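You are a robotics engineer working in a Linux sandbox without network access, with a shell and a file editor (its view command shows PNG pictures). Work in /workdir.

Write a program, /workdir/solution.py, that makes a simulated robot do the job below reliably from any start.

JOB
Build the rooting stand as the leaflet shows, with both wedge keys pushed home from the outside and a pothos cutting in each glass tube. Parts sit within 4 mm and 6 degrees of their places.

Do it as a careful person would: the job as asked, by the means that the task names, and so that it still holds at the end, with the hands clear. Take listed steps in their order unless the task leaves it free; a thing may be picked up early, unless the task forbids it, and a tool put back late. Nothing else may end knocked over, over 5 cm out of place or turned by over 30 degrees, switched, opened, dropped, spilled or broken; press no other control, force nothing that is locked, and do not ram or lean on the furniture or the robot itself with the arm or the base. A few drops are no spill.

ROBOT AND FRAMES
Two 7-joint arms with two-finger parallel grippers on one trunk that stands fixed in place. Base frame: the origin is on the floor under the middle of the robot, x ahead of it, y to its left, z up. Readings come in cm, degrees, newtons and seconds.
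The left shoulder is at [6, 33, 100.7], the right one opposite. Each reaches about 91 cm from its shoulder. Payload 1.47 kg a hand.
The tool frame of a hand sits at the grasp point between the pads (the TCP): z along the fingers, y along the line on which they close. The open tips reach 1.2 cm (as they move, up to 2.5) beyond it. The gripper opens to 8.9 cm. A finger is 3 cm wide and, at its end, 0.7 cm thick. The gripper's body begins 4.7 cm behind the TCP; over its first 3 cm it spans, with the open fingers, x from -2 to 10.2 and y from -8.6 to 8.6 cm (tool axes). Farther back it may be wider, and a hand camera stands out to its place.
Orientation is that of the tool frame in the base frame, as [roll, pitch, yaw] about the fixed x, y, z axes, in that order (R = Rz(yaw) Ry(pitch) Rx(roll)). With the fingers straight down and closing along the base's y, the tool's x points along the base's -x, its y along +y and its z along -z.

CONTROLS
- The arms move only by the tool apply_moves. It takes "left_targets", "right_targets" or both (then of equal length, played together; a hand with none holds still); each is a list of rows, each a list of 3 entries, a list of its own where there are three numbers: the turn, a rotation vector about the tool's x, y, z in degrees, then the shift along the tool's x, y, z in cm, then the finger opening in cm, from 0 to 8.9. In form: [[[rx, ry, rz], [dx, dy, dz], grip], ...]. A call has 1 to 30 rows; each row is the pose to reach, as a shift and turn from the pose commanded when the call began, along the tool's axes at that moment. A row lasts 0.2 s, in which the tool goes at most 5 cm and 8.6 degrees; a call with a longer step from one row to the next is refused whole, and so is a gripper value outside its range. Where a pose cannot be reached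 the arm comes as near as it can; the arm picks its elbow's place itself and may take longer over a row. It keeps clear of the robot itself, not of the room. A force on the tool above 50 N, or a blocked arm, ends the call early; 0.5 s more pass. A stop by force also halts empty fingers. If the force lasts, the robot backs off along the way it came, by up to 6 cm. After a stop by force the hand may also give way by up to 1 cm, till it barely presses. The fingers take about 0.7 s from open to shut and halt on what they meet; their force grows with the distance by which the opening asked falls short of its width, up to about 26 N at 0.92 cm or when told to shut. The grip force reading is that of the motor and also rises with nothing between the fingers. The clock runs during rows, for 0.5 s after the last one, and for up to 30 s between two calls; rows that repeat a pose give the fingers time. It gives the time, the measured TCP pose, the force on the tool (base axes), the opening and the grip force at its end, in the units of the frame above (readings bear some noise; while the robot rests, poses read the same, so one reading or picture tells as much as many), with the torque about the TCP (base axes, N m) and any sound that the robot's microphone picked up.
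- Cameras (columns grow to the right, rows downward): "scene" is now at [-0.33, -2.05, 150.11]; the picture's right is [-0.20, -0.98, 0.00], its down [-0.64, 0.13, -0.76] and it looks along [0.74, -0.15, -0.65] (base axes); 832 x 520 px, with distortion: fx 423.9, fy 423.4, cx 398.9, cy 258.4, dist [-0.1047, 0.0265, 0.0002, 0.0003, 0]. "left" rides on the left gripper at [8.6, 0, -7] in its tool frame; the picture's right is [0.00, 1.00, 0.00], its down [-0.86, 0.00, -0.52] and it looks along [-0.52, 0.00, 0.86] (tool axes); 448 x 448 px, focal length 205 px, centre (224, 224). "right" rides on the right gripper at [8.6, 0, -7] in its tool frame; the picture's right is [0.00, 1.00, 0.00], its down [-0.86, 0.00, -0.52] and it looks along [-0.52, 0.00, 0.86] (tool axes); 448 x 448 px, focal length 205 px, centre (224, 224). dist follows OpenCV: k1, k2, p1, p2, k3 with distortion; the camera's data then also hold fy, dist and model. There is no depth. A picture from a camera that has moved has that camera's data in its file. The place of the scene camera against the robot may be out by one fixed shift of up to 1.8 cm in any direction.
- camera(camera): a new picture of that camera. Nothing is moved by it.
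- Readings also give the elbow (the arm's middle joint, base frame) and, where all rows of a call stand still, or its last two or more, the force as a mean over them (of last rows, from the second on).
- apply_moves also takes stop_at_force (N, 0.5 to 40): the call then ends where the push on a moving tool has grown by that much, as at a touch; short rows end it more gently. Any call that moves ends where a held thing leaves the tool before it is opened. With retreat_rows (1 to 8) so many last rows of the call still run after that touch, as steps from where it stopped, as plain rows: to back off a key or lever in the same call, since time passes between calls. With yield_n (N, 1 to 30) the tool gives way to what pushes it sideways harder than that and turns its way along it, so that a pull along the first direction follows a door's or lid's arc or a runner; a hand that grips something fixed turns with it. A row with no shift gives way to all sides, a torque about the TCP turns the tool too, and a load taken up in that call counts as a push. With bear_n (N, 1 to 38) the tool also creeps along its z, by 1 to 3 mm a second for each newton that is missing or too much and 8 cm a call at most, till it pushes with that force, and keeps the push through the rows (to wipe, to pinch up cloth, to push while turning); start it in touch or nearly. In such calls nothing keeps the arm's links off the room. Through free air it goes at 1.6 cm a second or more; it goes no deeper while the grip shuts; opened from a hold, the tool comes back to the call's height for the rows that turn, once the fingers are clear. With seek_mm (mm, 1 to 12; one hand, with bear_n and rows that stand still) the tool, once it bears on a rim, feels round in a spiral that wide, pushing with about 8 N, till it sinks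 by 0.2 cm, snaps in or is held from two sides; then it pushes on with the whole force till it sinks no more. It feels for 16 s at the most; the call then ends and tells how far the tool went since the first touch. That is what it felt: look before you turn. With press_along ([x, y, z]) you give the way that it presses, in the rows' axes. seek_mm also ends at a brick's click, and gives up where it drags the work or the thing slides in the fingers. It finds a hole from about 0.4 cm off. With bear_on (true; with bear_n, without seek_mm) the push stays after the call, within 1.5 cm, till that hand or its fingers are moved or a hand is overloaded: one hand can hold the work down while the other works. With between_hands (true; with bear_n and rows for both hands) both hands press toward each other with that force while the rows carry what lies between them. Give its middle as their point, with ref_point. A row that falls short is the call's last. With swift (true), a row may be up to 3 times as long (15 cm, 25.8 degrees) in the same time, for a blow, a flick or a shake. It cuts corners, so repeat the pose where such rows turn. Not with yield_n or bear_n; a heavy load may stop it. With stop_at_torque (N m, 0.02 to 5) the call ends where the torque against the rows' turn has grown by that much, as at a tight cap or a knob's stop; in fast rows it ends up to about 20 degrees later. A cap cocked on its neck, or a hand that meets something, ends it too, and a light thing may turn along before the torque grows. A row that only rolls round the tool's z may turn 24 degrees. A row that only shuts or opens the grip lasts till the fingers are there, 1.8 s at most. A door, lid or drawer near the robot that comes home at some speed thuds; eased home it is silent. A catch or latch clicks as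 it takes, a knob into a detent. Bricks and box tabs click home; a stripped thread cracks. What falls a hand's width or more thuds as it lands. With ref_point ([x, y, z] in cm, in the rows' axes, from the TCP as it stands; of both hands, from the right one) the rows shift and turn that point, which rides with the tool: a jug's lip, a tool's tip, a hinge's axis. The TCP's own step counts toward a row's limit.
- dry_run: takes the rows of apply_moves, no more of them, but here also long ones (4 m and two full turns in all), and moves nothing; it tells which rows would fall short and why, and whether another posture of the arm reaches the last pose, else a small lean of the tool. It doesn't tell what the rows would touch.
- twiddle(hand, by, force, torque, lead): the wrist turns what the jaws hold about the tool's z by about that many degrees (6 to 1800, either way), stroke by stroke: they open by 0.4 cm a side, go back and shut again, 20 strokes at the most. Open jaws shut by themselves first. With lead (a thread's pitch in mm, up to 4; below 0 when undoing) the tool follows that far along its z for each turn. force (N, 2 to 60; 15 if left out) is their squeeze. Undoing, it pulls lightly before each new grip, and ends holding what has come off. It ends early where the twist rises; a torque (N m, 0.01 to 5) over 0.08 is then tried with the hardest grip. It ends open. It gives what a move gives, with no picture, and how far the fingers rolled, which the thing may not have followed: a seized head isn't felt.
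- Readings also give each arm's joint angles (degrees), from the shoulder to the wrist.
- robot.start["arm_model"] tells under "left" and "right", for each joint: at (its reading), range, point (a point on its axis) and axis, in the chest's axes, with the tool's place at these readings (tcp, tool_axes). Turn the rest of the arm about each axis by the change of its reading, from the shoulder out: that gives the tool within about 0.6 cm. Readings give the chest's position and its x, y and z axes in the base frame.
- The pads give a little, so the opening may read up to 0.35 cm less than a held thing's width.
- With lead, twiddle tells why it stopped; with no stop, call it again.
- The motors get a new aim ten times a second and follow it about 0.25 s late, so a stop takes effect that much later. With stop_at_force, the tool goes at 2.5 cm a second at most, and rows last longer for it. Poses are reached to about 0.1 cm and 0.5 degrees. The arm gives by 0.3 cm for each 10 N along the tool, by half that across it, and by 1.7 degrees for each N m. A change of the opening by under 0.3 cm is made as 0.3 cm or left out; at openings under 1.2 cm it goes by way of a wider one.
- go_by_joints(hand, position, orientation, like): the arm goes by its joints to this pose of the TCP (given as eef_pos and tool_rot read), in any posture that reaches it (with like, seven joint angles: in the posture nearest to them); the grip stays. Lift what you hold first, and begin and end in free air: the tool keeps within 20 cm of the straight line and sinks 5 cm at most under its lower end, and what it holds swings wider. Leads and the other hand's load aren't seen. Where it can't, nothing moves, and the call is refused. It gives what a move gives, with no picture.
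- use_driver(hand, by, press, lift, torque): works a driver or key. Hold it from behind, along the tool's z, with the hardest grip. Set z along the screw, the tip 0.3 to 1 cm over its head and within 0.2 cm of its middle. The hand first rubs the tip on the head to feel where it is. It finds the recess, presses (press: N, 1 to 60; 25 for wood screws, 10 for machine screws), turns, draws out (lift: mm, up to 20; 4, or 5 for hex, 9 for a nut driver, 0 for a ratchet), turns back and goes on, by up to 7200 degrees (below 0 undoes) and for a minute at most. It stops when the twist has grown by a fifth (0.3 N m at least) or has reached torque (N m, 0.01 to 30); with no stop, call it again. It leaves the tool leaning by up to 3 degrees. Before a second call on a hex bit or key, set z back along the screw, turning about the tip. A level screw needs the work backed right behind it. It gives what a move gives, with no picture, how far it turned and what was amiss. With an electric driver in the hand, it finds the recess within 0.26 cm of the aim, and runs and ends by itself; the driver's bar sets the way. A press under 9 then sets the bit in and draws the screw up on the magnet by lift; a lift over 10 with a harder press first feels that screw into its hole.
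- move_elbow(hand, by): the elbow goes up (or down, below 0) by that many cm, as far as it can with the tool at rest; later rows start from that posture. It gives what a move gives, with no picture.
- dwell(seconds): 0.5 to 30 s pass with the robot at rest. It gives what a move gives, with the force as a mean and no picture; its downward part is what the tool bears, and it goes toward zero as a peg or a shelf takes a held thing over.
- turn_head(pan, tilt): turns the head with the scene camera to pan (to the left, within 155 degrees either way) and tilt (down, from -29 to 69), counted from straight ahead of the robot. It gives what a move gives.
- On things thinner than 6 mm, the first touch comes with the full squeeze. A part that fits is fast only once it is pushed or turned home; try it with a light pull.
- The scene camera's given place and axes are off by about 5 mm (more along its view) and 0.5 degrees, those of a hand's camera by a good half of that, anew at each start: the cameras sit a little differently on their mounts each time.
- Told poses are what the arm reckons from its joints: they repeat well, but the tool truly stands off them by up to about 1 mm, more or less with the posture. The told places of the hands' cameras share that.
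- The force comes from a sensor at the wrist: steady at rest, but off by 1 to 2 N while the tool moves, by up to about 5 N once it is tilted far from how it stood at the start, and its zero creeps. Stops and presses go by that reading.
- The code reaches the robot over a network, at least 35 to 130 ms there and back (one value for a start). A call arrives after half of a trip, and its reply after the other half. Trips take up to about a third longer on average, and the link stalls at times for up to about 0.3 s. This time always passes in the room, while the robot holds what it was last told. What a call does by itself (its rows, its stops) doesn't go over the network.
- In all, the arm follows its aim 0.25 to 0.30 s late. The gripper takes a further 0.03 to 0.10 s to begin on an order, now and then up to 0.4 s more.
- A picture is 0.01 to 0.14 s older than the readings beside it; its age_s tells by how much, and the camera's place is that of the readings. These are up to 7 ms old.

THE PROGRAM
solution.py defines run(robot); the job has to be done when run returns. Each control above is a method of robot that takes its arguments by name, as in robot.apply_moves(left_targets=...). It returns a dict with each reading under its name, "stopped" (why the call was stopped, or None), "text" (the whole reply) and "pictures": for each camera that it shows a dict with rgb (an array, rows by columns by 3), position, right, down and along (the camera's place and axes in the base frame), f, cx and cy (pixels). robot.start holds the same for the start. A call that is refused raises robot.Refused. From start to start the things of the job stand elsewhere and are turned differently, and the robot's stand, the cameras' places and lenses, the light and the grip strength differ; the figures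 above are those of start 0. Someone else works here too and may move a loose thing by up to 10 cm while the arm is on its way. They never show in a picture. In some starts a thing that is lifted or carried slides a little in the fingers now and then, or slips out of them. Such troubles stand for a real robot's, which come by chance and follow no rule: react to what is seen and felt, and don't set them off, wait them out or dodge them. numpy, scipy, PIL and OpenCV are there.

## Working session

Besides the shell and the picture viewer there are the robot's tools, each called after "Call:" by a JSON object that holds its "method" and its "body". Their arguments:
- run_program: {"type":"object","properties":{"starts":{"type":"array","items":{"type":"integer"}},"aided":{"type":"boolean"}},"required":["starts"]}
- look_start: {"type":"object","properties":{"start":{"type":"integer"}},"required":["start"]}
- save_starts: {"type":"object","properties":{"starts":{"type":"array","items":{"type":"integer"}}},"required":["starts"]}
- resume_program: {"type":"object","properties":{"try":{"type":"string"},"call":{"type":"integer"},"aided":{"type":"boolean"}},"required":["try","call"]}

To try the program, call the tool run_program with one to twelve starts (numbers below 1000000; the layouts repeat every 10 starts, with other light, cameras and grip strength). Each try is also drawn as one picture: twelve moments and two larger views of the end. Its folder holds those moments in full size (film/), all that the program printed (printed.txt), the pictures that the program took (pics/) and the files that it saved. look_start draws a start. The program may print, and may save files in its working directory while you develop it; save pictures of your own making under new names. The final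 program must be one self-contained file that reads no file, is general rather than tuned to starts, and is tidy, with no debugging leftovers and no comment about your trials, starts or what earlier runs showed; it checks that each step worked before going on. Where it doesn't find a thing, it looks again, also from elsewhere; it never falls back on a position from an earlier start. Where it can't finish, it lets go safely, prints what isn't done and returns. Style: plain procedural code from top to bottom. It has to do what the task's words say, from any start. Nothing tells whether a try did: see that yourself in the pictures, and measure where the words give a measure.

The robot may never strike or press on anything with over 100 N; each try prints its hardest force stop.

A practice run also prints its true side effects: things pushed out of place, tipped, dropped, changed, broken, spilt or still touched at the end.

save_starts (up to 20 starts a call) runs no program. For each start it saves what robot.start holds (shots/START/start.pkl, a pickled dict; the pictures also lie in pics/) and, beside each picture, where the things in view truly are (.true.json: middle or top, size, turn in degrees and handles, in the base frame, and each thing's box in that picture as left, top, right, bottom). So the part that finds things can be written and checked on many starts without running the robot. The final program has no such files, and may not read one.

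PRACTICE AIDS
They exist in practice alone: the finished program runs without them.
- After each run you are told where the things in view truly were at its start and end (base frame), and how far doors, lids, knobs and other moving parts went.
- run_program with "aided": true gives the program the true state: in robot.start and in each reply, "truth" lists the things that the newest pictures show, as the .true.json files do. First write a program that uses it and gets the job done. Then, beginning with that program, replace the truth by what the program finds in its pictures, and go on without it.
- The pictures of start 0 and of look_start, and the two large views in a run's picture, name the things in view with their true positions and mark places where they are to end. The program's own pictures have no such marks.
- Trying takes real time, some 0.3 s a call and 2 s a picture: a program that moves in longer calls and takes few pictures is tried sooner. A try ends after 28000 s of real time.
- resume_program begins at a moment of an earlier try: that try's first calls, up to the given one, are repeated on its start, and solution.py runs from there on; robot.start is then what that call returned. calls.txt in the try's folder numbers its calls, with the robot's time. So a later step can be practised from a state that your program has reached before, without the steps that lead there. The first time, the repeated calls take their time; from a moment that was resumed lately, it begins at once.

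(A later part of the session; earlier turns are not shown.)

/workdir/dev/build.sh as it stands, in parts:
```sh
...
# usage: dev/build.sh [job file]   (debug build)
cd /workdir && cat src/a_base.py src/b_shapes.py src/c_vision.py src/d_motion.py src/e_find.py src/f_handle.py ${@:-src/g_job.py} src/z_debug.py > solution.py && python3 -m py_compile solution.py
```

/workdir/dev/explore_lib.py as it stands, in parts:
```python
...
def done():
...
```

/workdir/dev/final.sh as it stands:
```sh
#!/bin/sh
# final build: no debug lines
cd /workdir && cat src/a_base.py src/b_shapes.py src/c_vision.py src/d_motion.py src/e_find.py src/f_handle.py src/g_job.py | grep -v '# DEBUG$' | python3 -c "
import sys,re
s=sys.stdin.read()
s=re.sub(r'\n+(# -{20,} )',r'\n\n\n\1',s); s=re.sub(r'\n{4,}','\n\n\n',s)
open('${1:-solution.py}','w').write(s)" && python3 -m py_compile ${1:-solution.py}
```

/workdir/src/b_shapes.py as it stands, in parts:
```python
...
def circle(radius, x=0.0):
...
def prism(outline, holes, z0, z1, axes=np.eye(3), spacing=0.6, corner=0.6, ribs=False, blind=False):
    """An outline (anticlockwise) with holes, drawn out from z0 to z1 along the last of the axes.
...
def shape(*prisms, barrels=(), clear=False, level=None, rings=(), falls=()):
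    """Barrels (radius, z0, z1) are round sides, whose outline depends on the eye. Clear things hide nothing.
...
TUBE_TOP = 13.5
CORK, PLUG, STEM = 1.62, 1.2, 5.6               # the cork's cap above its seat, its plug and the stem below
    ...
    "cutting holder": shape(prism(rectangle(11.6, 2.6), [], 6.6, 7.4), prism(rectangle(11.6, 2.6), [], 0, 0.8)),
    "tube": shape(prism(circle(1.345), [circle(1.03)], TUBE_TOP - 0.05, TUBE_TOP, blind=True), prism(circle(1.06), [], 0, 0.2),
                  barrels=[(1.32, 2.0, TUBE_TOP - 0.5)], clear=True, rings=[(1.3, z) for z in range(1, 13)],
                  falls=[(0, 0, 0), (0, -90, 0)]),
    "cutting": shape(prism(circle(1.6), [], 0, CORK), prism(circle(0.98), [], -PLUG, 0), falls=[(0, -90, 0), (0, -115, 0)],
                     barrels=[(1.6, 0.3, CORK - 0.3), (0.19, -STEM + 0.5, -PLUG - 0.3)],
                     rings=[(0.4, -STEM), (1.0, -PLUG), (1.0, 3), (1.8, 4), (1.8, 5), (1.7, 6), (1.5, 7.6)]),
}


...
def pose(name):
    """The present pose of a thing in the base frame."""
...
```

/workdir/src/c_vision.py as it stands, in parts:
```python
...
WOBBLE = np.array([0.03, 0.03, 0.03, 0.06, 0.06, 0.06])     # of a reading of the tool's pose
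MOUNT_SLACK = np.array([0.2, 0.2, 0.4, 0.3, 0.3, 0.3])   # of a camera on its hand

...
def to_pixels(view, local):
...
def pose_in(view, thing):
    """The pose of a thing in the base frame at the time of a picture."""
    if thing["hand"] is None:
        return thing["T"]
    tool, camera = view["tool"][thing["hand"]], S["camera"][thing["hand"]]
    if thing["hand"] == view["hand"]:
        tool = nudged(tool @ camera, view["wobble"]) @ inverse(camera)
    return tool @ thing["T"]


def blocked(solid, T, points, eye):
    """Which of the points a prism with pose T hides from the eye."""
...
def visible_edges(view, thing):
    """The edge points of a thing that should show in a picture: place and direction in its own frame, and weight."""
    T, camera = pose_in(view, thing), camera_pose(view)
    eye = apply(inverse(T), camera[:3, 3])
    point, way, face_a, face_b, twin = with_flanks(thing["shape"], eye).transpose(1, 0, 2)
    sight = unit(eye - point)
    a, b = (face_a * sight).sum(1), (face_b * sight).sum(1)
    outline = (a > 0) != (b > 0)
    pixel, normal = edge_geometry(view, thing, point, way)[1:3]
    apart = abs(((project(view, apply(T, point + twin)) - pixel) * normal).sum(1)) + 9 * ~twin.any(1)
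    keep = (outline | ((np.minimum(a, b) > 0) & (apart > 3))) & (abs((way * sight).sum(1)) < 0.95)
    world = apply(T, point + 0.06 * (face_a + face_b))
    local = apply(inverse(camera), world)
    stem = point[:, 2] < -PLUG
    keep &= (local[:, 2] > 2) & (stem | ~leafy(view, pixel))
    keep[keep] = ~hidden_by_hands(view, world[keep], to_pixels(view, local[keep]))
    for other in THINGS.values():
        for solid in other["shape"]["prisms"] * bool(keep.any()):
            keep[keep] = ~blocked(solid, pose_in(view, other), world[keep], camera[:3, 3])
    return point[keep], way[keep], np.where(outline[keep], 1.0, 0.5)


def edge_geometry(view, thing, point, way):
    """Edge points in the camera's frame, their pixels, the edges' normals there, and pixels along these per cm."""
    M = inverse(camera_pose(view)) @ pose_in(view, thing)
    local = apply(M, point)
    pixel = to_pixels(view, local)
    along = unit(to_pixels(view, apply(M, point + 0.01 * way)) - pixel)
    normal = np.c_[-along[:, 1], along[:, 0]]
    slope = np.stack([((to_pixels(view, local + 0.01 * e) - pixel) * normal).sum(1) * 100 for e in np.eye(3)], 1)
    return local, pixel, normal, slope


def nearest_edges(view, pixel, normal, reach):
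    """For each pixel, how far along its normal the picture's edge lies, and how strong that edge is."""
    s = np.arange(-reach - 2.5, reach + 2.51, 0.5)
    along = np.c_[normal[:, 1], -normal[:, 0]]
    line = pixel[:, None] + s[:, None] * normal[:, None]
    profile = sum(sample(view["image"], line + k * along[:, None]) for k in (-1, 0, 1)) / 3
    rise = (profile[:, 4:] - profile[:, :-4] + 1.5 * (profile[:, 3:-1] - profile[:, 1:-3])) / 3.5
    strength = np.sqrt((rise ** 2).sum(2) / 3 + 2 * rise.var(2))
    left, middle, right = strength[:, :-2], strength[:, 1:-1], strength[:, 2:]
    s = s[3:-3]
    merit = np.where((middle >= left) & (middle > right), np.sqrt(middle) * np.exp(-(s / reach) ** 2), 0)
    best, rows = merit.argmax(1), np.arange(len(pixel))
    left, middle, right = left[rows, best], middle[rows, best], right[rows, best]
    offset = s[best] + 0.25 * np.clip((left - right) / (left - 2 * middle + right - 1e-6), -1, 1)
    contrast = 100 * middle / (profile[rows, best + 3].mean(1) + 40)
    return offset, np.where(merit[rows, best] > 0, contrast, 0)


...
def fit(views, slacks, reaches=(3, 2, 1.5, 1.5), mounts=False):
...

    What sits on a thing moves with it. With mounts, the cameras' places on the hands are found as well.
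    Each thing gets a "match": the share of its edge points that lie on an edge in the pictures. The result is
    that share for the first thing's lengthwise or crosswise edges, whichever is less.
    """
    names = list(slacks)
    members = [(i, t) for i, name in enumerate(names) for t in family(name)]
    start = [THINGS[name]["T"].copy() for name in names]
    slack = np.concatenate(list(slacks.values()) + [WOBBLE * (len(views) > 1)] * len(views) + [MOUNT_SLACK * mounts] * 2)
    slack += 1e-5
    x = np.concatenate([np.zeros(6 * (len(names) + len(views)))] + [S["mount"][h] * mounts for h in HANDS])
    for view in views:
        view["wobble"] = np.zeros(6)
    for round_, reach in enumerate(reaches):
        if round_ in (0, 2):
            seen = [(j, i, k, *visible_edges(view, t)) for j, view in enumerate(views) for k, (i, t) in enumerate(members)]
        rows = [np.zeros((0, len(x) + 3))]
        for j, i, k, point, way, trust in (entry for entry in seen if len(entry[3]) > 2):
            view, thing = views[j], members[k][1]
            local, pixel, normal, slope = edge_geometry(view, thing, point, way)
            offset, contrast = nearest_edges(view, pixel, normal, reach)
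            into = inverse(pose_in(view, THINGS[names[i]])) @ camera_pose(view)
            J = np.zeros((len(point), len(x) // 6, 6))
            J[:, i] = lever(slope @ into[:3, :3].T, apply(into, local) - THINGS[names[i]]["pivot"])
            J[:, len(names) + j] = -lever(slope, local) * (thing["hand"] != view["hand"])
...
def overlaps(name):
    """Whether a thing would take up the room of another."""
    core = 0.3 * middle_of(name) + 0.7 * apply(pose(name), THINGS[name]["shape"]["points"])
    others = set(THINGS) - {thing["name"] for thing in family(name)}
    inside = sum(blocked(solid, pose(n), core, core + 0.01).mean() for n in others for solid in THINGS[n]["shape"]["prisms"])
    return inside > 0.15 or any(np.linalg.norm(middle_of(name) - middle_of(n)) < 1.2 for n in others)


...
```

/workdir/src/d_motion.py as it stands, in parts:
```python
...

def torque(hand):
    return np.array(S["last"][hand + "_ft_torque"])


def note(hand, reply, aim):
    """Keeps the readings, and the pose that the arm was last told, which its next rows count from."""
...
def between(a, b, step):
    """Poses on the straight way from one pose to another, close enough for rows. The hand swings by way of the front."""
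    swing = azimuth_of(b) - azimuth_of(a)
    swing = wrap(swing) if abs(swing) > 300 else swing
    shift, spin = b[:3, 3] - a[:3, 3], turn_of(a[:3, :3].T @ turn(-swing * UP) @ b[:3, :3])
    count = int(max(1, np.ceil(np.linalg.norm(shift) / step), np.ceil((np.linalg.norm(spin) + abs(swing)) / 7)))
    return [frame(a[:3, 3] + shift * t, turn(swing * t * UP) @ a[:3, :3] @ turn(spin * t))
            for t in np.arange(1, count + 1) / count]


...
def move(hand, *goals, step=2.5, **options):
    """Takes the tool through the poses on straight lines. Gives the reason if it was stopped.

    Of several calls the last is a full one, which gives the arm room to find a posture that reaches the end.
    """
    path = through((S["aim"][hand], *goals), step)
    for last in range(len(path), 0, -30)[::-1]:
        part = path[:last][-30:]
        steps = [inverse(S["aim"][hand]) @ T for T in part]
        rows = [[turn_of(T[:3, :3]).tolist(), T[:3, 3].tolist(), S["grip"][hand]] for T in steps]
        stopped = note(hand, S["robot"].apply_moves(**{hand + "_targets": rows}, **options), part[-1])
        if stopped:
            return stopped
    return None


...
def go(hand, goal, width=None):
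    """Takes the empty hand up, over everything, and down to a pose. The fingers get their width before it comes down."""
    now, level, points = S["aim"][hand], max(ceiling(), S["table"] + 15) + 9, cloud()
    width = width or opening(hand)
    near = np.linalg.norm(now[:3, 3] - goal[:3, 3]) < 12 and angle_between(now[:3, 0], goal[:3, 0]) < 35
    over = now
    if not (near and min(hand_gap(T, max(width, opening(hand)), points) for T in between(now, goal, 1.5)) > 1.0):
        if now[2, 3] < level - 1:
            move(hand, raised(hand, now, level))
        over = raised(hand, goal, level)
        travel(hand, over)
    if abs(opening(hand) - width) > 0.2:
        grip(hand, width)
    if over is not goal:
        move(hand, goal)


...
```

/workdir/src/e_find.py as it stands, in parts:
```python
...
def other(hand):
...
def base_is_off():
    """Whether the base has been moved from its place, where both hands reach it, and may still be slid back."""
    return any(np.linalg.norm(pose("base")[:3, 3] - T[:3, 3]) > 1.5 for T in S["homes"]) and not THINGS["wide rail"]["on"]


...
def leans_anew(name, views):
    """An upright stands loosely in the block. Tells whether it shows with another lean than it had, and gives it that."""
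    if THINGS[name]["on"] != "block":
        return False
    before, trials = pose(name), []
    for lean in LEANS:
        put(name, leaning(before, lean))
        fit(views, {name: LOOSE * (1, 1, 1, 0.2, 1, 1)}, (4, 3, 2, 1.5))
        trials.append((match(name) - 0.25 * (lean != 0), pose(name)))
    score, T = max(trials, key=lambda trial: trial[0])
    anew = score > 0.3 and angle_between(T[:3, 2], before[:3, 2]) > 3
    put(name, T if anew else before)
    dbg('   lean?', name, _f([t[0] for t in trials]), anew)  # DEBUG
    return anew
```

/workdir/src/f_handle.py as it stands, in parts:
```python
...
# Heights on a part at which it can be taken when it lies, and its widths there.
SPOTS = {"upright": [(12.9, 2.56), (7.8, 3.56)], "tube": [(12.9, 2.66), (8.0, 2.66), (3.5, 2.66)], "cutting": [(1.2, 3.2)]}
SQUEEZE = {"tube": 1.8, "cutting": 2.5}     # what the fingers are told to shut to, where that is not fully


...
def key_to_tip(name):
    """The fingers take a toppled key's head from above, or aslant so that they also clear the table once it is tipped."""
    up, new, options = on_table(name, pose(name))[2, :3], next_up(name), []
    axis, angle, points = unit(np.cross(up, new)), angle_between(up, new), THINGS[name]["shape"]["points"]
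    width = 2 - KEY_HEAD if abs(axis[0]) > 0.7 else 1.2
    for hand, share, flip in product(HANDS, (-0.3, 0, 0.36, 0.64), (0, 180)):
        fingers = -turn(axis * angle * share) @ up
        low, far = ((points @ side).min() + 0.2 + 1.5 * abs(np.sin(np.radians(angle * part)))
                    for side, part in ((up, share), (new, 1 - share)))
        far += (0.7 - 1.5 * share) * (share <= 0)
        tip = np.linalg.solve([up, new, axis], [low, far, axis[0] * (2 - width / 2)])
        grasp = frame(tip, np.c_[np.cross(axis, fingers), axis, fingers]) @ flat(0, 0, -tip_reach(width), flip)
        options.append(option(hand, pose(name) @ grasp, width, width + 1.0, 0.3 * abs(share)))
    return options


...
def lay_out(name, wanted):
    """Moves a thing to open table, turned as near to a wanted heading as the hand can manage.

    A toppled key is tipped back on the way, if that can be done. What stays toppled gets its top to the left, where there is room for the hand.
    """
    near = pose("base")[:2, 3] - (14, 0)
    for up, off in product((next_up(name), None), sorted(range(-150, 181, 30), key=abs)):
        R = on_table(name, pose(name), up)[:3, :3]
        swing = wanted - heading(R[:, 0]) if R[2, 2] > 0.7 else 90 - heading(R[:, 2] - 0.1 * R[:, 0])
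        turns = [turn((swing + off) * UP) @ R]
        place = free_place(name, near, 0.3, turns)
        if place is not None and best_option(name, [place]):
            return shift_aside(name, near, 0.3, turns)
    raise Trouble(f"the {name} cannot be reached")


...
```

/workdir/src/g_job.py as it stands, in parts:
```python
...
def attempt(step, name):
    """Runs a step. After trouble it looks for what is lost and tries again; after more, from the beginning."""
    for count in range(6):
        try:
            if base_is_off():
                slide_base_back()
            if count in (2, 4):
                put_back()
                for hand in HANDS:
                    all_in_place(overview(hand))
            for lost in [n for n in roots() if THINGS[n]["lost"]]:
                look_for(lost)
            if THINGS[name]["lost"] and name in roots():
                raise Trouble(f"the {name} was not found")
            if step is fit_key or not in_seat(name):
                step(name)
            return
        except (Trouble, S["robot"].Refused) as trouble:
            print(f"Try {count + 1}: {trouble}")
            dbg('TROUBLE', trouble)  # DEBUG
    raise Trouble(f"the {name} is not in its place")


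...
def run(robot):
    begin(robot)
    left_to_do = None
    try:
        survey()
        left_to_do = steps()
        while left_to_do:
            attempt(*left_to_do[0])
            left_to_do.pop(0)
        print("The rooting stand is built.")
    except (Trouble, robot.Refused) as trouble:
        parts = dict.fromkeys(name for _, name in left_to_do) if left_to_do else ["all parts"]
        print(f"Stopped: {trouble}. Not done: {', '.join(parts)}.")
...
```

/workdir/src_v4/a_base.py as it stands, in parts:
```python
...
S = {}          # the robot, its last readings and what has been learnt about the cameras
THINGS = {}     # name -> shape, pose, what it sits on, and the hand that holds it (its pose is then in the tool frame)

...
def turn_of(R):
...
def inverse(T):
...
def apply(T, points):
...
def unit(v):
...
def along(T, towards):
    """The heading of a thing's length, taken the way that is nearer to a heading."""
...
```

```bash
cd /workdir && cp -r src src_v5 && python3 - <<'EOF'
import re
def sub(path, pairs):
    s = open(path).read()
    for a, b in pairs:
        assert s.count(a) == 1, (path, a, s.count(a))
        s = s.replace(a, b)
    open(path, 'w').write(s)

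sub('src/a_base.py', [
("THINGS = {}     # name -> shape, pose, what it sits on, and the hand that holds it (its pose is then in the tool frame)",
 "THINGS = {}     # name -> shape, pose, what it sits on, and the hand that holds it (the pose is then in the tool frame)"),
])
sub('src/b_shapes.py', [
('''    "tube": shape(prism(circle(1.345), [circle(1.03)], TUBE_TOP - 0.05, TUBE_TOP, blind=True), prism(circle(1.06), [], 0, 0.2),
                  barrels=[(1.32, 2.0, TUBE_TOP - 0.5)], clear=True, rings=[(1.3, z) for z in range(1, 13)],
                  falls=[(0, 0, 0), (0, -90, 0)]),
    "cutting": shape(prism(circle(1.6), [], 0, CORK), prism(circle(0.98), [], -PLUG, 0), falls=[(0, -90, 0), (0, -115, 0)],
                     barrels=[(1.6, 0.3, CORK - 0.3), (0.19, -STEM + 0.5, -PLUG - 0.3)],
                     rings=[(0.4, -STEM), (1.0, -PLUG), (1.0, 3), (1.8, 4), (1.8, 5), (1.7, 6), (1.5, 7.6)]),
''', '''    "tube": shape(prism(circle(1.345), [circle(1.03)], TUBE_TOP - 0.05, TUBE_TOP, blind=True),
                  prism(circle(1.06), [], 0, 0.2), barrels=[(1.32, 2.0, TUBE_TOP - 0.5)], clear=True,
                  rings=[(1.3, z) for z in range(1, 13)], falls=[(0, 0, 0), (0, -90, 0)]),
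    "cutting": shape(prism(circle(1.6), [], 0, CORK), prism(circle(0.98), [], -PLUG, 0),
                     barrels=[(1.6, 0.3, CORK - 0.3), (0.19, -STEM + 0.5, -PLUG - 0.3)],
                     rings=[(0.4, -STEM), (1.0, -PLUG), (1.0, 3), (1.8, 4), (1.8, 5), (1.7, 6), (1.5, 7.6)],
                     falls=[(0, -90, 0), (0, -115, 0)]),
'''),
('thing["T"]\n\n\n\ndef lose', 'thing["T"]\n\n\ndef lose'),
])
sub('src/c_vision.py', [
('''MOUNT_SLACK = np.array([0.2, 0.2, 0.4, 0.3, 0.3, 0.3])   # of''', '''MOUNT_SLACK = np.array([0.2, 0.2, 0.4, 0.3, 0.3, 0.3])      # of'''),
('''    for other in THINGS.values():
        for solid in other["shape"]["prisms"] * bool(keep.any()):
            keep[keep] = ~blocked(solid, pose_in(view, other), world[keep], camera[:3, 3])
''', '''    for screen in THINGS.values():
        for solid in screen["shape"]["prisms"] * bool(keep.any()):
            keep[keep] = ~blocked(solid, pose_in(view, screen), world[keep], camera[:3, 3])
'''),
('''    along = unit(to_pixels(view, apply(M, point + 0.01 * way)) - pixel)
    normal = np.c_[-along[:, 1], along[:, 0]]
''', '''    tangent = unit(to_pixels(view, apply(M, point + 0.01 * way)) - pixel)
    normal = np.c_[-tangent[:, 1], tangent[:, 0]]
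'''),
('''    along = np.c_[normal[:, 1], -normal[:, 0]]
''', '''    tangent = np.c_[normal[:, 1], -normal[:, 0]]
'''),
('line + k * along[:, None]', 'line + k * tangent[:, None]'),
('''    slack = np.concatenate(list(slacks.values()) + [WOBBLE * (len(views) > 1)] * len(views) + [MOUNT_SLACK * mounts] * 2)
    slack += 1e-5
''', '''    wobbles = [WOBBLE * (len(views) > 1)] * len(views)
    slack = np.concatenate(list(slacks.values()) + wobbles + [MOUNT_SLACK * mounts] * 2) + 1e-5
'''),
('''            seen = [(j, i, k, *visible_edges(view, t)) for j, view in enumerate(views) for k, (i, t) in enumerate(members)]
''', '''            seen = [(j, i, k, *visible_edges(view, thing))
                    for j, view in enumerate(views) for k, (i, thing) in enumerate(members)]
'''),
('''    inside = sum(blocked(solid, pose(n), core, core + 0.01).mean() for n in others for solid in THINGS[n]["shape"]["prisms"])
''', '''    inside = sum(blocked(solid, pose(n), core, core + 0.01).mean()
                 for n in others for solid in THINGS[n]["shape"]["prisms"])
'''),
])
sub('src/d_motion.py', [
('''def torque(hand):
    return np.array(S["last"][hand + "_ft_torque"])


''', ''),
('''"""Poses on the straight way from one pose to another, close enough for rows. The hand swings by way of the front."""''',
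 '''"""Poses on the straight way between two, close enough for rows. The hand swings by way of the front."""'''),
('''        steps = [inverse(S["aim"][hand]) @ T for T in part]
        rows = [[turn_of(T[:3, :3]).tolist(), T[:3, 3].tolist(), S["grip"][hand]] for T in steps]
''', '''        changes = [inverse(S["aim"][hand]) @ T for T in part]
        rows = [[turn_of(T[:3, :3]).tolist(), T[:3, 3].tolist(), S["grip"][hand]] for T in changes]
'''),
('''"""Takes the empty hand up, over everything, and down to a pose. The fingers get their width before it comes down."""''',
 '''"""Takes the empty hand up, over everything, and down to a pose. The fingers get their width before it sinks."""'''),
])
sub('src/e_find.py', [
('''    return any(np.linalg.norm(pose("base")[:3, 3] - T[:3, 3]) > 1.5 for T in S["homes"]) and not THINGS["wide rail"]["on"]
''', '''    moved = any(np.linalg.norm(pose("base")[:3, 3] - T[:3, 3]) > 1.5 for T in S["homes"])
    return moved and not THINGS["wide rail"]["on"]
'''),
('''"""An upright stands loosely in the block. Tells whether it shows with another lean than it had, and gives it that."""''',
 '''"""An upright stands loosely in the block. Tells whether it shows with a new lean, and gives it that."""'''),
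])
sub('src/f_handle.py', [
('''SPOTS = {"upright": [(12.9, 2.56), (7.8, 3.56)], "tube": [(12.9, 2.66), (8.0, 2.66), (3.5, 2.66)], "cutting": [(1.2, 3.2)]}
''', '''SPOTS = {"upright": [(12.9, 2.56), (7.8, 3.56)], "tube": [(12.9, 2.66), (8.0, 2.66), (3.5, 2.66)],
         "cutting": [(1.2, 3.2)]}
'''),
('''"""The fingers take a toppled key's head from above, or aslant so that they also clear the table once it is tipped."""''',
 '''"""The fingers take a toppled key's head from above, or aslant so that they clear the table once it is tipped."""'''),
('''    A toppled key is tipped back on the way, if that can be done. What stays toppled gets its top to the left, where there is room for the hand.
''', '''    A toppled key is tipped back on the way, if that can be done. What stays toppled gets its top to the left,
    where there is room for the hand.
'''),
])
EOF
dev/final.sh /tmp/final_check.py; awk 'length>120{print FILENAME": "FNR": "length}' /tmp/final_check.py; python3 -m pyflakes /tmp/final_check.py 2>&1 | head; wc -l /tmp/final_check.py; grep -n "torque" /tmp/final_check.py src/z_debug.py | cut -c1-100
```

```text
python3.13: No module named pyflakes
1723 /tmp/final_check.py
src/z_debug.py:32:    dbg(_tag(), kind, hand[0], _f(goal[:3, 3]), 'e', _f(e[:3, 3] - goal[:3, 3]), _
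```

```bash
cd /workdir && python3 - <<'EOF'
s=open('src/g_job.py').read()
s=s.replace('except (Trouble, S["robot"].Refused) as trouble:','except (Trouble, ValueError, S["robot"].Refused) as trouble:')
s=s.replace('except (Trouble, robot.Refused) as trouble:','except (Trouble, ValueError, robot.Refused) as trouble:')
open('src/g_job.py','w').write(s)
EOF
grep -n "except" src/*.py; dev/build.sh && tail -3 solution.py | cut -c1-100; cat dev/s.sh; df -h /workdir | tail -1; du -sh runs
```

```text
src/d_motion.py:94:    except S["robot"].Refused:
src/g_job.py:82:    except Trouble:
src/g_job.py:234:        except (Trouble, ValueError, S["robot"].Refused) as trouble:
src/g_job.py:267:        except (Trouble, ValueError, S["robot"].Refused) as trouble:
src/g_job.py:281:    except (Trouble, ValueError, robot.Refused) as trouble:
src/z_debug.py:42:    except BaseException: dbg(traceback.format_exc()); print(traceback.format_exc()[-600:])
    for k2, v in l['read'].items(): robot.start.setdefault(k2, v)
    S['aim'] = {h: tool_pose(h) for h in HANDS}; S['grip'] = dict(S['grip'])
    for n, t in l['things'].items(): add(n, t['T']).update(t)
#!/bin/sh
# usage: s.sh run [from-call to-call]  : short log
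awk -v a=${2:-0} -v b=${3:-99999} '/^#/{n=substr($1,2)+0} n>=a&&n<=b' /workdir/runs/$1/dbg.txt | grep -E "${4:-tap|end |held|there|option|TROUBLE|touch|gap|sits|LOOKED|MISSING|lean|across|pic|short|left the}" | sed -E 's/^#([0-9]+) +([0-9.]+) pic (.)[a-z]+ ([0-9]+)/#\1 \3\4/' | awk '/^#[0-9]+ [lr][0-9]+$/{printf "%s ",$0;next}{print}' | sed -E 's/ +/ /g' | cut -c1-${5:-190}
/dev/vda        252G  7.2G   74G   9% /
5.8G	runs
```

Call:
{"method": "run_program", "body": {"starts": [200,201,202,203,204,205,206,207,208,209], "aided": true}}

```text
start 200: the program ran to its end; ended at 634 s after 389 calls; force stops 0; side effects: none; picture: runs/025_start200/film.png
truly, at the start (base frame, cm): stand base middle [70.0, 6.4, 75.2], turned -91.0 degrees; stepped upright middle [71.5, 32.1, 81.7], turned -85.0 degrees; wedge key middle [60.5, 22.4, 75.2], turned -118.0 degrees; stepped upright middle [72.0, 26.5, 81.7], turned -85.0 degrees; wedge key middle [56.8, 34.0, 75.2], turned 88.0 degrees; wide rail middle [56.8, 4.7, 74.7], turned -92.0 degrees; long rail middle [79.6, 1.4, 74.7], turned -92.0 degrees; glass tube middle [53.9, -14.6, 81.3], turned -95.0 degrees; pothos cutting middle [61.7, -31.2, 82.4], turned -22.0 degrees; glass tube middle [59.3, -15.1, 81.3], turned -95.0 degrees; pothos cutting middle [67.1, -31.3, 82.4], turned 18.0 degrees; glass tube middle [64.7, -15.6, 81.3], turned -95.0 degrees; pothos cutting middle [72.5, -31.5, 82.4], turned -7.0 degrees; glass tube middle [70.1, -16.1, 81.3], turned -95.0 degrees; pothos cutting middle [77.9, -31.7, 82.4], turned 8.0 degrees; brown box right front ear middle [54.9, -61.3, 74.1], turned to -0.0 degrees (shut 90.0, open 0.0)
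truly, at the end (base frame, cm): stand base middle [70.0, 6.4, 75.2], turned -91.0 degrees; stepped upright middle [70.2, 17.5, 82.3], turned -91.0 degrees; wedge key middle [69.7, -5.1, 88.1], turned -91.0 degrees; stepped upright middle [69.8, -4.9, 82.3], turned -91.0 degrees; wedge key middle [70.2, 17.8, 88.1], turned 89.0 degrees; wide rail middle [70.0, 6.3, 80.5], turned -91.0 degrees; long rail middle [70.0, 6.3, 86.2], turned -91.0 degrees; glass tube middle [70.1, 13.6, 81.6], turned -89.0 degrees; pothos cutting middle [70.0, 13.7, 89.3], turned -19.0 degrees; glass tube middle [70.0, 8.7, 81.5], turned -91.0 degrees; pothos cutting middle [70.0, 8.8, 89.3], turned 16.0 degrees; glass tube middle [70.0, 3.9, 81.5], turned -91.0 degrees; pothos cutting middle [70.0, 4.0, 89.3], turned -7.0 degrees; glass tube middle [69.8, -0.8, 81.6], turned -86.0 degrees; pothos cutting middle [69.8, -0.8, 89.3], turned 8.0 degrees; cutting holder middle [69.8, -31.4, 77.7], turned -92.0 degrees
truly, parts that move: brown box right front ear turns from 90 (shut) to 0 (open) degrees: -0 at the start, -0 to -0 on the way, -0 at the end
The rooting stand is built.

start 201: the program ran to its end; ended at 639 s after 384 calls; force stops 0; side effects: none; picture: runs/025_start201/film.png
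truly, at the start (base frame, cm): stand base middle [69.9, 2.5, 75.2], turned -93.0 degrees; stepped upright middle [72.9, 36.0, 81.7], turned -86.0 degrees; wedge key middle [65.8, 21.3, 75.2], turned -114.0 degrees; stepped upright middle [73.3, 30.4, 81.7], turned -86.0 degrees; wedge key middle [63.0, 28.8, 75.2], turned 106.0 degrees; wide rail middle [55.1, 8.9, 74.7], turned -86.0 degrees; long rail middle [79.2, 6.4, 74.7], turned -90.0 degrees; glass tube middle [62.2, -18.9, 81.3], turned -85.0 degrees; pothos cutting middle [59.4, -27.4, 82.4], turned -24.0 degrees; glass tube middle [67.6, -18.5, 81.3], turned -85.0 degrees; pothos cutting middle [64.8, -27.8, 82.4], turned 16.0 degrees; glass tube middle [73.0, -18.0, 81.3], turned -85.0 degrees; pothos cutting middle [70.2, -28.1, 82.4], turned -9.0 degrees; glass tube middle [78.4, -17.6, 81.3], turned -85.0 degrees; pothos cutting middle [75.6, -28.5, 82.4], turned 6.0 degrees; brown box right front ear middle [54.9, -61.3, 74.1], turned to -0.0 degrees (shut 90.0, open 0.0)
truly, at the end (base frame, cm): stand base middle [69.9, 2.5, 75.2], turned -93.0 degrees; stepped upright middle [70.3, 13.7, 82.3], turned -93.0 degrees; wedge key middle [69.4, -9.0, 88.1], turned -92.0 degrees; stepped upright middle [69.4, -8.8, 82.3], turned -92.0 degrees; wedge key middle [70.4, 13.9, 88.1], turned 87.0 degrees; wide rail middle [69.8, 2.5, 80.5], turned -92.0 degrees; long rail middle [69.8, 2.5, 86.2], turned -92.0 degrees; glass tube middle [70.2, 9.6, 81.5], turned -93.0 degrees; pothos cutting middle [70.2, 9.7, 89.3], turned -23.0 degrees; glass tube middle [69.9, 4.9, 81.5], turned -93.0 degrees; pothos cutting middle [69.9, 4.9, 89.3], turned 17.0 degrees; glass tube middle [69.8, 0.0, 81.5], turned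 -93.0 degrees; pothos cutting middle [69.7, 0.1, 89.3], turned -9.0 degrees; glass tube middle [69.5, -4.7, 81.5], turned -92.0 degrees; pothos cutting middle [69.4, -4.7, 89.3], turned 7.0 degrees; cutting holder middle [67.5, -28.0, 77.7], turned -94.0 degrees
truly, parts that move: brown box right front ear turns from 90 (shut) to 0 (open) degrees: -0 at the start, -0 to -0 on the way, -0 at the end
The rooting stand is built.

start 202: the program ran to its end; ended at 648 s after 388 calls; force stops 0; side effects: none; picture: runs/025_start202/film.png
truly, at the start (base frame, cm): stand base middle [70.3, 4.9, 75.2], turned -99.0 degrees; stepped upright middle [71.3, 33.9, 81.7], turned -91.0 degrees; wedge key middle [56.8, 27.0, 75.2], turned -78.0 degrees; stepped upright middle [71.2, 28.3, 81.7], turned -91.0 degrees; wedge key middle [64.6, 35.8, 75.2], turned 91.0 degrees; wide rail middle [55.0, 8.4, 74.7], turned -90.0 degrees; long rail middle [81.0, 4.0, 74.7], turned -90.0 degrees; glass tube middle [55.8, -18.5, 81.3], turned -77.0 degrees; pothos cutting middle [58.7, -26.3, 82.4], turned -27.0 degrees; glass tube middle [61.1, -17.3, 81.3], turned -77.0 degrees; pothos cutting middle [64.0, -27.0, 82.4], turned 13.0 degrees; glass tube middle [66.3, -16.0, 81.3], turned -77.0 degrees; pothos cutting middle [69.4, -27.7, 82.4], turned -12.0 degrees; glass tube middle [71.6, -14.7, 81.3], turned -77.0 degrees; pothos cutting middle [74.7, -28.4, 82.4], turned 3.0 degrees; brown box right front ear middle [54.9, -61.3, 74.1], turned to -0.0 degrees (shut 90.0, open 0.0)
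truly, at the end (base frame, cm): stand base middle [70.3, 4.9, 75.2], turned -99.0 degrees; stepped upright middle [72.0, 16.0, 82.3], turned -98.0 degrees; wedge key middle [68.6, -6.4, 88.1], turned -99.0 degrees; stepped upright middle [68.6, -6.2, 82.3], turned -99.0 degrees; wedge key middle [72.1, 16.2, 88.1], turned 82.0 degrees; wide rail middle [70.3, 4.9, 80.5], turned -99.0 degrees; long rail middle [70.3, 4.9, 86.2], turned -99.0 degrees; glass tube middle [71.4, 12.0, 81.5], turned -104.0 degrees; pothos cutting middle [71.4, 12.1, 89.3], turned -29.0 degrees; glass tube middle [70.7, 7.2, 81.5], turned -105.0 degrees; pothos cutting middle [70.6, 7.3, 89.3], turned 11.0 degrees; glass tube middle [69.9, 2.5, 81.5], turned -99.0 degrees; pothos cutting middle [69.9, 2.5, 89.3], turned -15.0 degrees; glass tube middle [69.2, -2.2, 81.5], turned -99.0 degrees; pothos cutting middle [69.2, -2.2, 89.3], turned 1.0 degrees; cutting holder middle [66.7, -27.3, 77.7], turned -97.0 degrees
truly, parts that move: brown box right front ear turns from 90 (shut) to 0 (open) degrees: -0 at the start, -0 to -0 on the way, -0 at the end
The rooting stand is built.

start 203: the program ran to its end; ended at 676 s after 403 calls; force stops 0; side effects: none; picture: runs/025_start203/film.png
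truly, at the start (base frame, cm): stand base middle [69.8, 4.5, 75.2], turned -93.0 degrees; stepped upright middle [70.3, 34.7, 81.7], turned -70.0 degrees; wedge key middle [59.3, 23.7, 75.2], turned -83.0 degrees; stepped upright middle [72.2, 29.4, 81.7], turned -70.0 degrees; wedge key middle [62.2, 36.2, 75.2], turned 118.0 degrees; wide rail middle [55.2, 6.1, 74.7], turned -100.0 degrees; long rail middle [81.3, 5.7, 74.7], turned -88.0 degrees; glass tube middle [52.6, -16.8, 81.3], turned -89.0 degrees; pothos cutting middle [60.2, -30.1, 82.4], turned -24.0 degrees; glass tube middle [58.0, -16.7, 81.3], turned -89.0 degrees; pothos cutting middle [65.6, -30.4, 82.4], turned 16.0 degrees; glass tube middle [63.4, -16.6, 81.3], turned -89.0 degrees; pothos cutting middle [71.0, -30.8, 82.4], turned -9.0 degrees; glass tube middle [68.8, -16.5, 81.3], turned -89.0 degrees; pothos cutting middle [76.4, -31.2, 82.4], turned 6.0 degrees; brown box right front ear middle [54.9, -61.3, 74.1], turned to -0.0 degrees (shut 90.0, open 0.0)
truly, at the end (base frame, cm): stand base middle [69.8, 4.5, 75.2], turned -93.0 degrees; stepped upright middle [70.5, 15.7, 82.3], turned -93.0 degrees; wedge key middle [69.1, -6.9, 88.1], turned -94.0 degrees; stepped upright middle [69.1, -6.7, 82.3], turned -94.0 degrees; wedge key middle [70.5, 15.9, 88.1], turned 87.0 degrees; wide rail middle [69.8, 4.5, 80.5], turned -94.0 degrees; long rail middle [69.8, 4.5, 86.2], turned -93.0 degrees; glass tube middle [70.3, 11.7, 81.5], turned -94.0 degrees; pothos cutting middle [70.3, 11.8, 89.3], turned -24.0 degrees; glass tube middle [70.0, 6.9, 81.5], turned -93.0 degrees; pothos cutting middle [70.0, 6.9, 89.3], turned 16.0 degrees; glass tube middle [69.7, 2.1, 81.5],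 turned -93.0 degrees; pothos cutting middle [69.7, 2.2, 89.3], turned -9.0 degrees; glass tube middle [69.4, -2.7, 81.5], turned -93.0 degrees; pothos cutting middle [69.4, -2.7, 89.3], turned 7.0 degrees; cutting holder middle [68.3, -30.6, 77.7], turned -94.0 degrees
truly, parts that move: brown box right front ear turns from 90 (shut) to 0 (open) degrees: -0 at the start, -0 to -0 on the way, -0 at the end
The rooting stand is built.

start 204: the program ran to its end; ended at 674 s after 424 calls; force stops 0; side effects: none; picture: runs/025_start204/film.png
truly, at the start (base frame, cm): stand base middle [70.2, 3.8, 75.2], turned -99.0 degrees; stepped upright middle [72.1, 34.4, 81.7], turned -95.0 degrees; wedge key middle [57.1, 27.6, 75.2], turned -118.0 degrees; stepped upright middle [71.5, 28.8, 81.7], turned -95.0 degrees; wedge key middle [53.0, 25.8, 75.2], turned 95.0 degrees; wide rail middle [58.1, 6.6, 74.7], turned -86.0 degrees; long rail middle [81.9, -2.3, 74.7], turned -90.0 degrees; glass tube middle [56.8, -19.3, 81.3], turned -84.0 degrees; pothos cutting middle [53.4, -29.5, 82.4], turned -19.0 degrees; glass tube middle [62.2, -18.7, 81.3], turned -84.0 degrees; pothos cutting middle [58.8, -29.5, 82.4], turned 21.0 degrees; glass tube middle [67.6, -18.2, 81.3], turned -84.0 degrees; pothos cutting middle [64.2, -29.4, 82.4], turned -4.0 degrees; glass tube middle [72.9, -17.6, 81.3], turned -84.0 degrees; pothos cutting middle [69.6, -29.3, 82.4], turned 11.0 degrees; cutting holder middle [61.5, -29.4, 77.7], turned -89.0 degrees
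truly, at the end (base frame, cm): stand base middle [70.2, 3.8, 75.2], turned -99.0 degrees; stepped upright middle [72.0, 14.9, 82.3], turned -99.0 degrees; wedge key middle [68.4, -7.6, 88.1], turned -99.0 degrees; stepped upright middle [68.4, -7.3, 82.4], turned -99.0 degrees; wedge key middle [72.0, 15.1, 88.1], turned 81.0 degrees; wide rail middle [70.2, 3.8, 80.6], turned -99.0 degrees; long rail middle [70.3, 3.8, 86.3], turned -99.0 degrees; glass tube middle [71.4, 10.9, 81.5], turned -98.0 degrees; pothos cutting middle [71.4, 11.0, 89.3], turned -30.0 degrees; glass tube middle [70.6, 6.1, 81.5], turned -99.0 degrees; pothos cutting middle [70.6, 6.2, 89.3], turned 9.0 degrees; glass tube middle [69.9, 1.4, 81.5], turned -103.0 degrees; pothos cutting middle [69.9, 1.5, 89.3], turned -16.0 degrees; glass tube middle [69.1, -3.4, 81.5], turned -99.0 degrees; pothos cutting middle [69.1, -3.4, 89.3], turned 1.0 degrees; cutting holder middle [61.7, -29.4, 77.7], turned -89.0 degrees
Try 1: the upright 2 slid in the fingers and was put back
Try 1: the key 1 slipped out of the fingers
The rooting stand is built.

start 205: the program ran to its end; ended at 646 s after 389 calls; force stops 0; side effects: none; picture: runs/025_start205/film.png
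truly, at the start (base frame, cm): stand base middle [70.2, 5.9, 75.2], turned -89.0 degrees; stepped upright middle [69.1, 32.1, 81.7], turned -81.0 degrees; wedge key middle [56.2, 26.8, 75.2], turned -108.0 degrees; stepped upright middle [69.9, 26.6, 81.7], turned -81.0 degrees; wedge key middle [60.4, 23.6, 75.2], turned 87.0 degrees; wide rail middle [56.8, 5.7, 74.7], turned -93.0 degrees; long rail middle [81.2, 8.2, 74.7], turned -95.0 degrees; glass tube middle [56.1, -14.2, 81.3], turned -104.0 degrees; pothos cutting middle [64.1, -29.3, 82.4], turned -34.0 degrees; glass tube middle [61.3, -15.6, 81.3], turned -104.0 degrees; pothos cutting middle [69.3, -30.6, 82.4], turned 6.0 degrees; glass tube middle [66.5, -16.9, 81.3], turned -104.0 degrees; pothos cutting middle [74.6, -31.9, 82.4], turned -19.0 degrees; glass tube middle [71.8, -18.3, 81.3], turned -104.0 degrees; pothos cutting middle [79.8, -33.2, 82.4], turned -4.0 degrees; tube holder middle [63.9, -16.2, 75.5], turned -104.0 degrees
truly, at the end (base frame, cm): stand base middle [70.2, 5.9, 75.2], turned -89.0 degrees; stepped upright middle [70.1, 17.1, 82.3], turned -89.0 degrees; wedge key middle [70.3, -5.6, 88.1], turned -89.0 degrees; stepped upright middle [70.3, -5.3, 82.3], turned -89.0 degrees; wedge key middle [70.0, 17.3, 88.1], turned 91.0 degrees; wide rail middle [70.2, 5.9, 80.5], turned -89.0 degrees; long rail middle [70.2, 5.9, 86.2], turned -89.0 degrees; glass tube middle [70.1, 13.0, 81.5], turned -89.0 degrees; pothos cutting middle [70.1, 13.0, 89.3], turned -21.0 degrees; glass tube middle [70.2, 8.3, 81.5], turned -89.0 degrees; pothos cutting middle [70.1, 8.4, 89.3], turned 19.0 degrees; glass tube middle [70.2, 3.5, 81.5], turned -89.0 degrees; pothos cutting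 middle [70.2, 3.6, 89.3], turned -7.0 degrees; glass tube middle [70.3, -1.3, 81.5], turned -89.0 degrees; pothos cutting middle [70.2, -1.2, 89.3], turned 11.0 degrees; cutting holder middle [72.0, -31.3, 77.7], turned -104.0 degrees
The rooting stand is built.

start 206: the program ran to its end; ended at 639 s after 394 calls; force stops 0; side effects: none; picture: runs/025_start206/film.png
truly, at the start (base frame, cm): stand base middle [71.2, 7.3, 75.2], turned -87.0 degrees; stepped upright middle [71.6, 32.0, 81.7], turned -86.0 degrees; wedge key middle [54.5, 24.6, 75.2], turned -95.0 degrees; stepped upright middle [71.9, 26.4, 81.7], turned -86.0 degrees; wedge key middle [63.0, 36.0, 75.2], turned 55.0 degrees; wide rail middle [57.6, 3.1, 74.7], turned -96.0 degrees; long rail middle [81.8, 4.3, 74.7], turned -91.0 degrees; glass tube middle [57.0, -16.0, 81.3], turned -93.0 degrees; pothos cutting middle [61.3, -31.4, 82.4], turned 2.0 degrees; glass tube middle [62.3, -16.3, 81.3], turned -93.0 degrees; pothos cutting middle [66.3, -29.4, 82.4], turned 42.0 degrees; glass tube middle [67.7, -16.6, 81.3], turned -93.0 degrees; pothos cutting middle [71.3, -27.3, 82.4], turned 17.0 degrees; glass tube middle [73.1, -16.9, 81.3], turned -93.0 degrees; pothos cutting middle [76.3, -25.3, 82.4], turned 32.0 degrees; brown box right front ear middle [54.9, -61.3, 74.1], turned to -0.0 degrees (shut 90.0, open 0.0)
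truly, at the end (base frame, cm): stand base middle [71.2, 7.3, 75.2], turned -87.0 degrees; stepped upright middle [70.7, 18.5, 82.3], turned -87.0 degrees; wedge key middle [71.7, -4.2, 88.1], turned -87.0 degrees; stepped upright middle [71.7, -3.9, 82.3], turned -87.0 degrees; wedge key middle [70.8, 18.7, 88.1], turned 92.0 degrees; wide rail middle [71.3, 7.3, 80.5], turned -88.0 degrees; long rail middle [71.3, 7.3, 86.2], turned -88.0 degrees; glass tube middle [70.9, 14.5, 81.5], turned -88.0 degrees; pothos cutting middle [70.9, 14.6, 89.3], turned -18.0 degrees; glass tube middle [71.2, 9.7, 81.5], turned -88.0 degrees; pothos cutting middle [71.1, 9.8, 89.3], turned 22.0 degrees; glass tube middle [71.3, 4.9, 81.5], turned -87.0 degrees; pothos cutting middle [71.4, 4.9, 89.3], turned -4.0 degrees; glass tube middle [71.5, 0.2, 81.5], turned -88.0 degrees; pothos cutting middle [71.5, 0.1, 89.3], turned 13.0 degrees; cutting holder middle [68.8, -28.3, 77.7], turned -68.0 degrees
truly, parts that move: brown box right front ear turns from 90 (shut) to 0 (open) degrees: -0 at the start, -0 to -0 on the way, -0 at the end
The rooting stand is built.

start 207: the program ran to its end; ended at 692 s after 423 calls; force stops 0; side effects: none; picture: runs/025_start207/film.png
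truly, at the start (base frame, cm): stand base middle [70.6, 7.7, 75.2], turned -92.0 degrees; stepped upright middle [71.5, 33.3, 81.7], turned -84.0 degrees; wedge key middle [62.4, 20.9, 75.2], turned -92.0 degrees; stepped upright middle [72.1, 27.7, 81.7], turned -84.0 degrees; wedge key middle [59.0, 31.7, 75.2], turned 68.0 degrees; wide rail middle [58.8, 3.6, 74.7], turned -87.0 degrees; long rail middle [81.0, 4.0, 74.7], turned -90.0 degrees; glass tube middle [58.7, -17.5, 81.3], turned -93.0 degrees; pothos cutting middle [58.8, -29.4, 82.4], turned -18.0 degrees; glass tube middle [64.1, -17.8, 81.3], turned -93.0 degrees; pothos cutting middle [64.2, -29.1, 82.4], turned 22.0 degrees; glass tube middle [69.5, -18.1, 81.3], turned -93.0 degrees; pothos cutting middle [69.6, -28.9, 82.4], turned -3.0 degrees; glass tube middle [74.9, -18.4, 81.3], turned -93.0 degrees; pothos cutting middle [75.0, -28.7, 82.4], turned 12.0 degrees; brown box right side middle [54.9, -70.8, 74.1], turned to 0.0 degrees (shut 90.0, open 0.0)
truly, at the end (base frame, cm): stand base middle [70.6, 7.7, 75.2], turned -92.0 degrees; stepped upright middle [71.1, 18.9, 82.3], turned -92.0 degrees; wedge key middle [70.2, -3.7, 88.1], turned -92.0 degrees; stepped upright middle [70.2, -3.5, 82.3], turned -92.0 degrees; wedge key middle [71.2, 19.1, 88.1], turned 88.0 degrees; wide rail middle [70.7, 7.7, 80.5], turned -92.0 degrees; long rail middle [70.7, 7.7, 86.2], turned -92.0 degrees; glass tube middle [70.9, 14.9, 81.5], turned -92.0 degrees; pothos cutting middle [70.9, 15.0, 89.3], turned -23.0 degrees; glass tube middle [70.8, 10.1, 81.5], turned -92.0 degrees; pothos cutting middle [70.8, 10.2, 89.3], turned 17.0 degrees; glass tube middle [70.6, 5.3, 81.5], turned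 -92.0 degrees; pothos cutting middle [70.5, 5.3, 89.3], turned -8.0 degrees; glass tube middle [70.3, 0.5, 81.5], turned -91.0 degrees; pothos cutting middle [70.4, 0.4, 89.3], turned 9.0 degrees; cutting holder middle [66.9, -29.0, 77.7], turned -88.0 degrees
truly, parts that move: brown box right side turns from 90 (shut) to 0 (open) degrees: 0 at the start, 0 to 0 on the way, 0 at the end
Try 1: the tube 3 slipped out of the fingers
The rooting stand is built.

start 208: the program ran to its end; ended at 675 s after 419 calls; force stops 0; side effects: none; picture: runs/025_start208/film.png
truly, at the start (base frame, cm): stand base middle [69.2, 2.0, 75.2], turned -88.0 degrees; stepped upright middle [73.3, 35.0, 81.7], turned -88.0 degrees; wedge key middle [68.5, 22.1, 75.2], turned -73.0 degrees; stepped upright middle [73.5, 29.4, 81.7], turned -88.0 degrees; wedge key middle [61.1, 19.7, 75.2], turned 87.0 degrees; wide rail middle [58.2, 1.6, 74.7], turned -85.0 degrees; long rail middle [80.7, 3.3, 74.7], turned -89.0 degrees; glass tube middle [55.8, -18.9, 81.3], turned -91.0 degrees; pothos cutting middle [64.7, -28.1, 82.4], turned -23.0 degrees; glass tube middle [61.2, -19.0, 81.3], turned -91.0 degrees; pothos cutting middle [70.1, -28.4, 82.4], turned 17.0 degrees; glass tube middle [66.6, -19.0, 81.3], turned -91.0 degrees; pothos cutting middle [75.5, -28.6, 82.4], turned -8.0 degrees; glass tube middle [72.0, -19.1, 81.3], turned -91.0 degrees; pothos cutting middle [80.8, -28.9, 82.4], turned 7.0 degrees; brown box right front ear middle [54.9, -61.3, 74.1], turned to -0.0 degrees (shut 90.0, open 0.0)
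truly, at the end (base frame, cm): stand base middle [69.2, 2.0, 75.2], turned -88.0 degrees; stepped upright middle [68.7, 13.1, 82.3], turned -88.0 degrees; wedge key middle [69.6, -9.5, 88.1], turned -88.0 degrees; stepped upright middle [69.7, -9.3, 82.3], turned -88.0 degrees; wedge key middle [68.8, 13.3, 88.1], turned 92.0 degrees; wide rail middle [69.2, 1.9, 80.5], turned -88.0 degrees; long rail middle [69.2, 1.9, 86.2], turned -88.0 degrees; glass tube middle [68.9, 9.2, 81.5], turned -86.0 degrees; pothos cutting middle [68.9, 9.2, 89.3], turned -14.0 degrees; glass tube middle [69.1, 4.3, 81.5], turned -87.0 degrees; pothos cutting middle [69.1, 4.4, 89.3], turned 21.0 degrees; glass tube middle [69.3, -0.5, 81.5], turned -88.0 degrees; pothos cutting middle [69.2, -0.4, 89.3], turned -3.0 degrees; glass tube middle [69.5, -5.2, 81.5], turned -88.0 degrees; pothos cutting middle [69.5, -5.2, 89.3], turned 13.0 degrees; tube holder middle [63.9, -19.0, 75.5], turned -91.0 degrees
truly, parts that move: brown box right front ear turns from 90 (shut) to 0 (open) degrees: -0 at the start, -0 to -0 on the way, -0 at the end
Try 1: the key 1 slipped out of the fingers
The rooting stand is built.

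start 209: the program ran to its end; ended at 706 s after 429 calls; force stops 0; side effects: none; picture: runs/025_start209/film.png
truly, at the start (base frame, cm): stand base middle [71.8, 8.3, 75.2], turned -89.0 degrees; stepped upright middle [78.7, 33.4, 81.7], turned -120.0 degrees; wedge key middle [56.2, 26.1, 75.2], turned -123.0 degrees; stepped upright middle [75.8, 28.6, 81.7], turned -120.0 degrees; wedge key middle [51.9, 19.0, 75.2], turned 78.0 degrees; wide rail middle [60.0, 4.2, 74.7], turned -83.0 degrees; long rail middle [81.7, -1.8, 74.7], turned -90.0 degrees; glass tube middle [57.4, -14.1, 81.3], turned -89.0 degrees; pothos cutting middle [58.5, -28.6, 82.4], turned -11.0 degrees; glass tube middle [62.8, -14.0, 81.3], turned -89.0 degrees; pothos cutting middle [63.8, -27.7, 82.4], turned 29.0 degrees; glass tube middle [68.2, -13.9, 81.3], turned -89.0 degrees; pothos cutting middle [69.1, -26.9, 82.4], turned 4.0 degrees; glass tube middle [73.6, -13.8, 81.3], turned -89.0 degrees; pothos cutting middle [74.5, -26.0, 82.4], turned 19.0 degrees; cutting holder middle [66.5, -27.3, 77.7], turned -81.0 degrees
truly, at the end (base frame, cm): stand base middle [71.8, 8.3, 75.2], turned -89.0 degrees; stepped upright middle [71.7, 19.5, 82.3], turned -89.0 degrees; wedge key middle [72.1, -3.2, 88.1], turned -89.0 degrees; stepped upright middle [72.1, -3.0, 82.3], turned -89.0 degrees; wedge key middle [71.7, 19.7, 88.1], turned 91.0 degrees; wide rail middle [71.9, 8.3, 80.5], turned -89.0 degrees; long rail middle [71.9, 8.3, 86.2], turned -89.0 degrees; glass tube middle [71.7, 15.5, 81.6], turned -89.0 degrees; pothos cutting middle [71.7, 15.6, 89.3], turned -19.0 degrees; glass tube middle [71.9, 10.7, 81.5], turned -89.0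 degrees; pothos cutting middle [71.8, 10.7, 89.3], turned 21.0 degrees; glass tube middle [72.0, 5.9, 81.5], turned -89.0 degrees; pothos cutting middle [71.9, 5.9, 89.3], turned -4.0 degrees; glass tube middle [72.0, 1.0, 81.5], turned -89.0 degrees; pothos cutting middle [71.9, 0.9, 89.3], turned 11.0 degrees; cutting holder middle [66.5, -27.3, 77.7], turned -81.0 degrees
Try 1: the key 1 slipped out of the fingers
The rooting stand is built.
```

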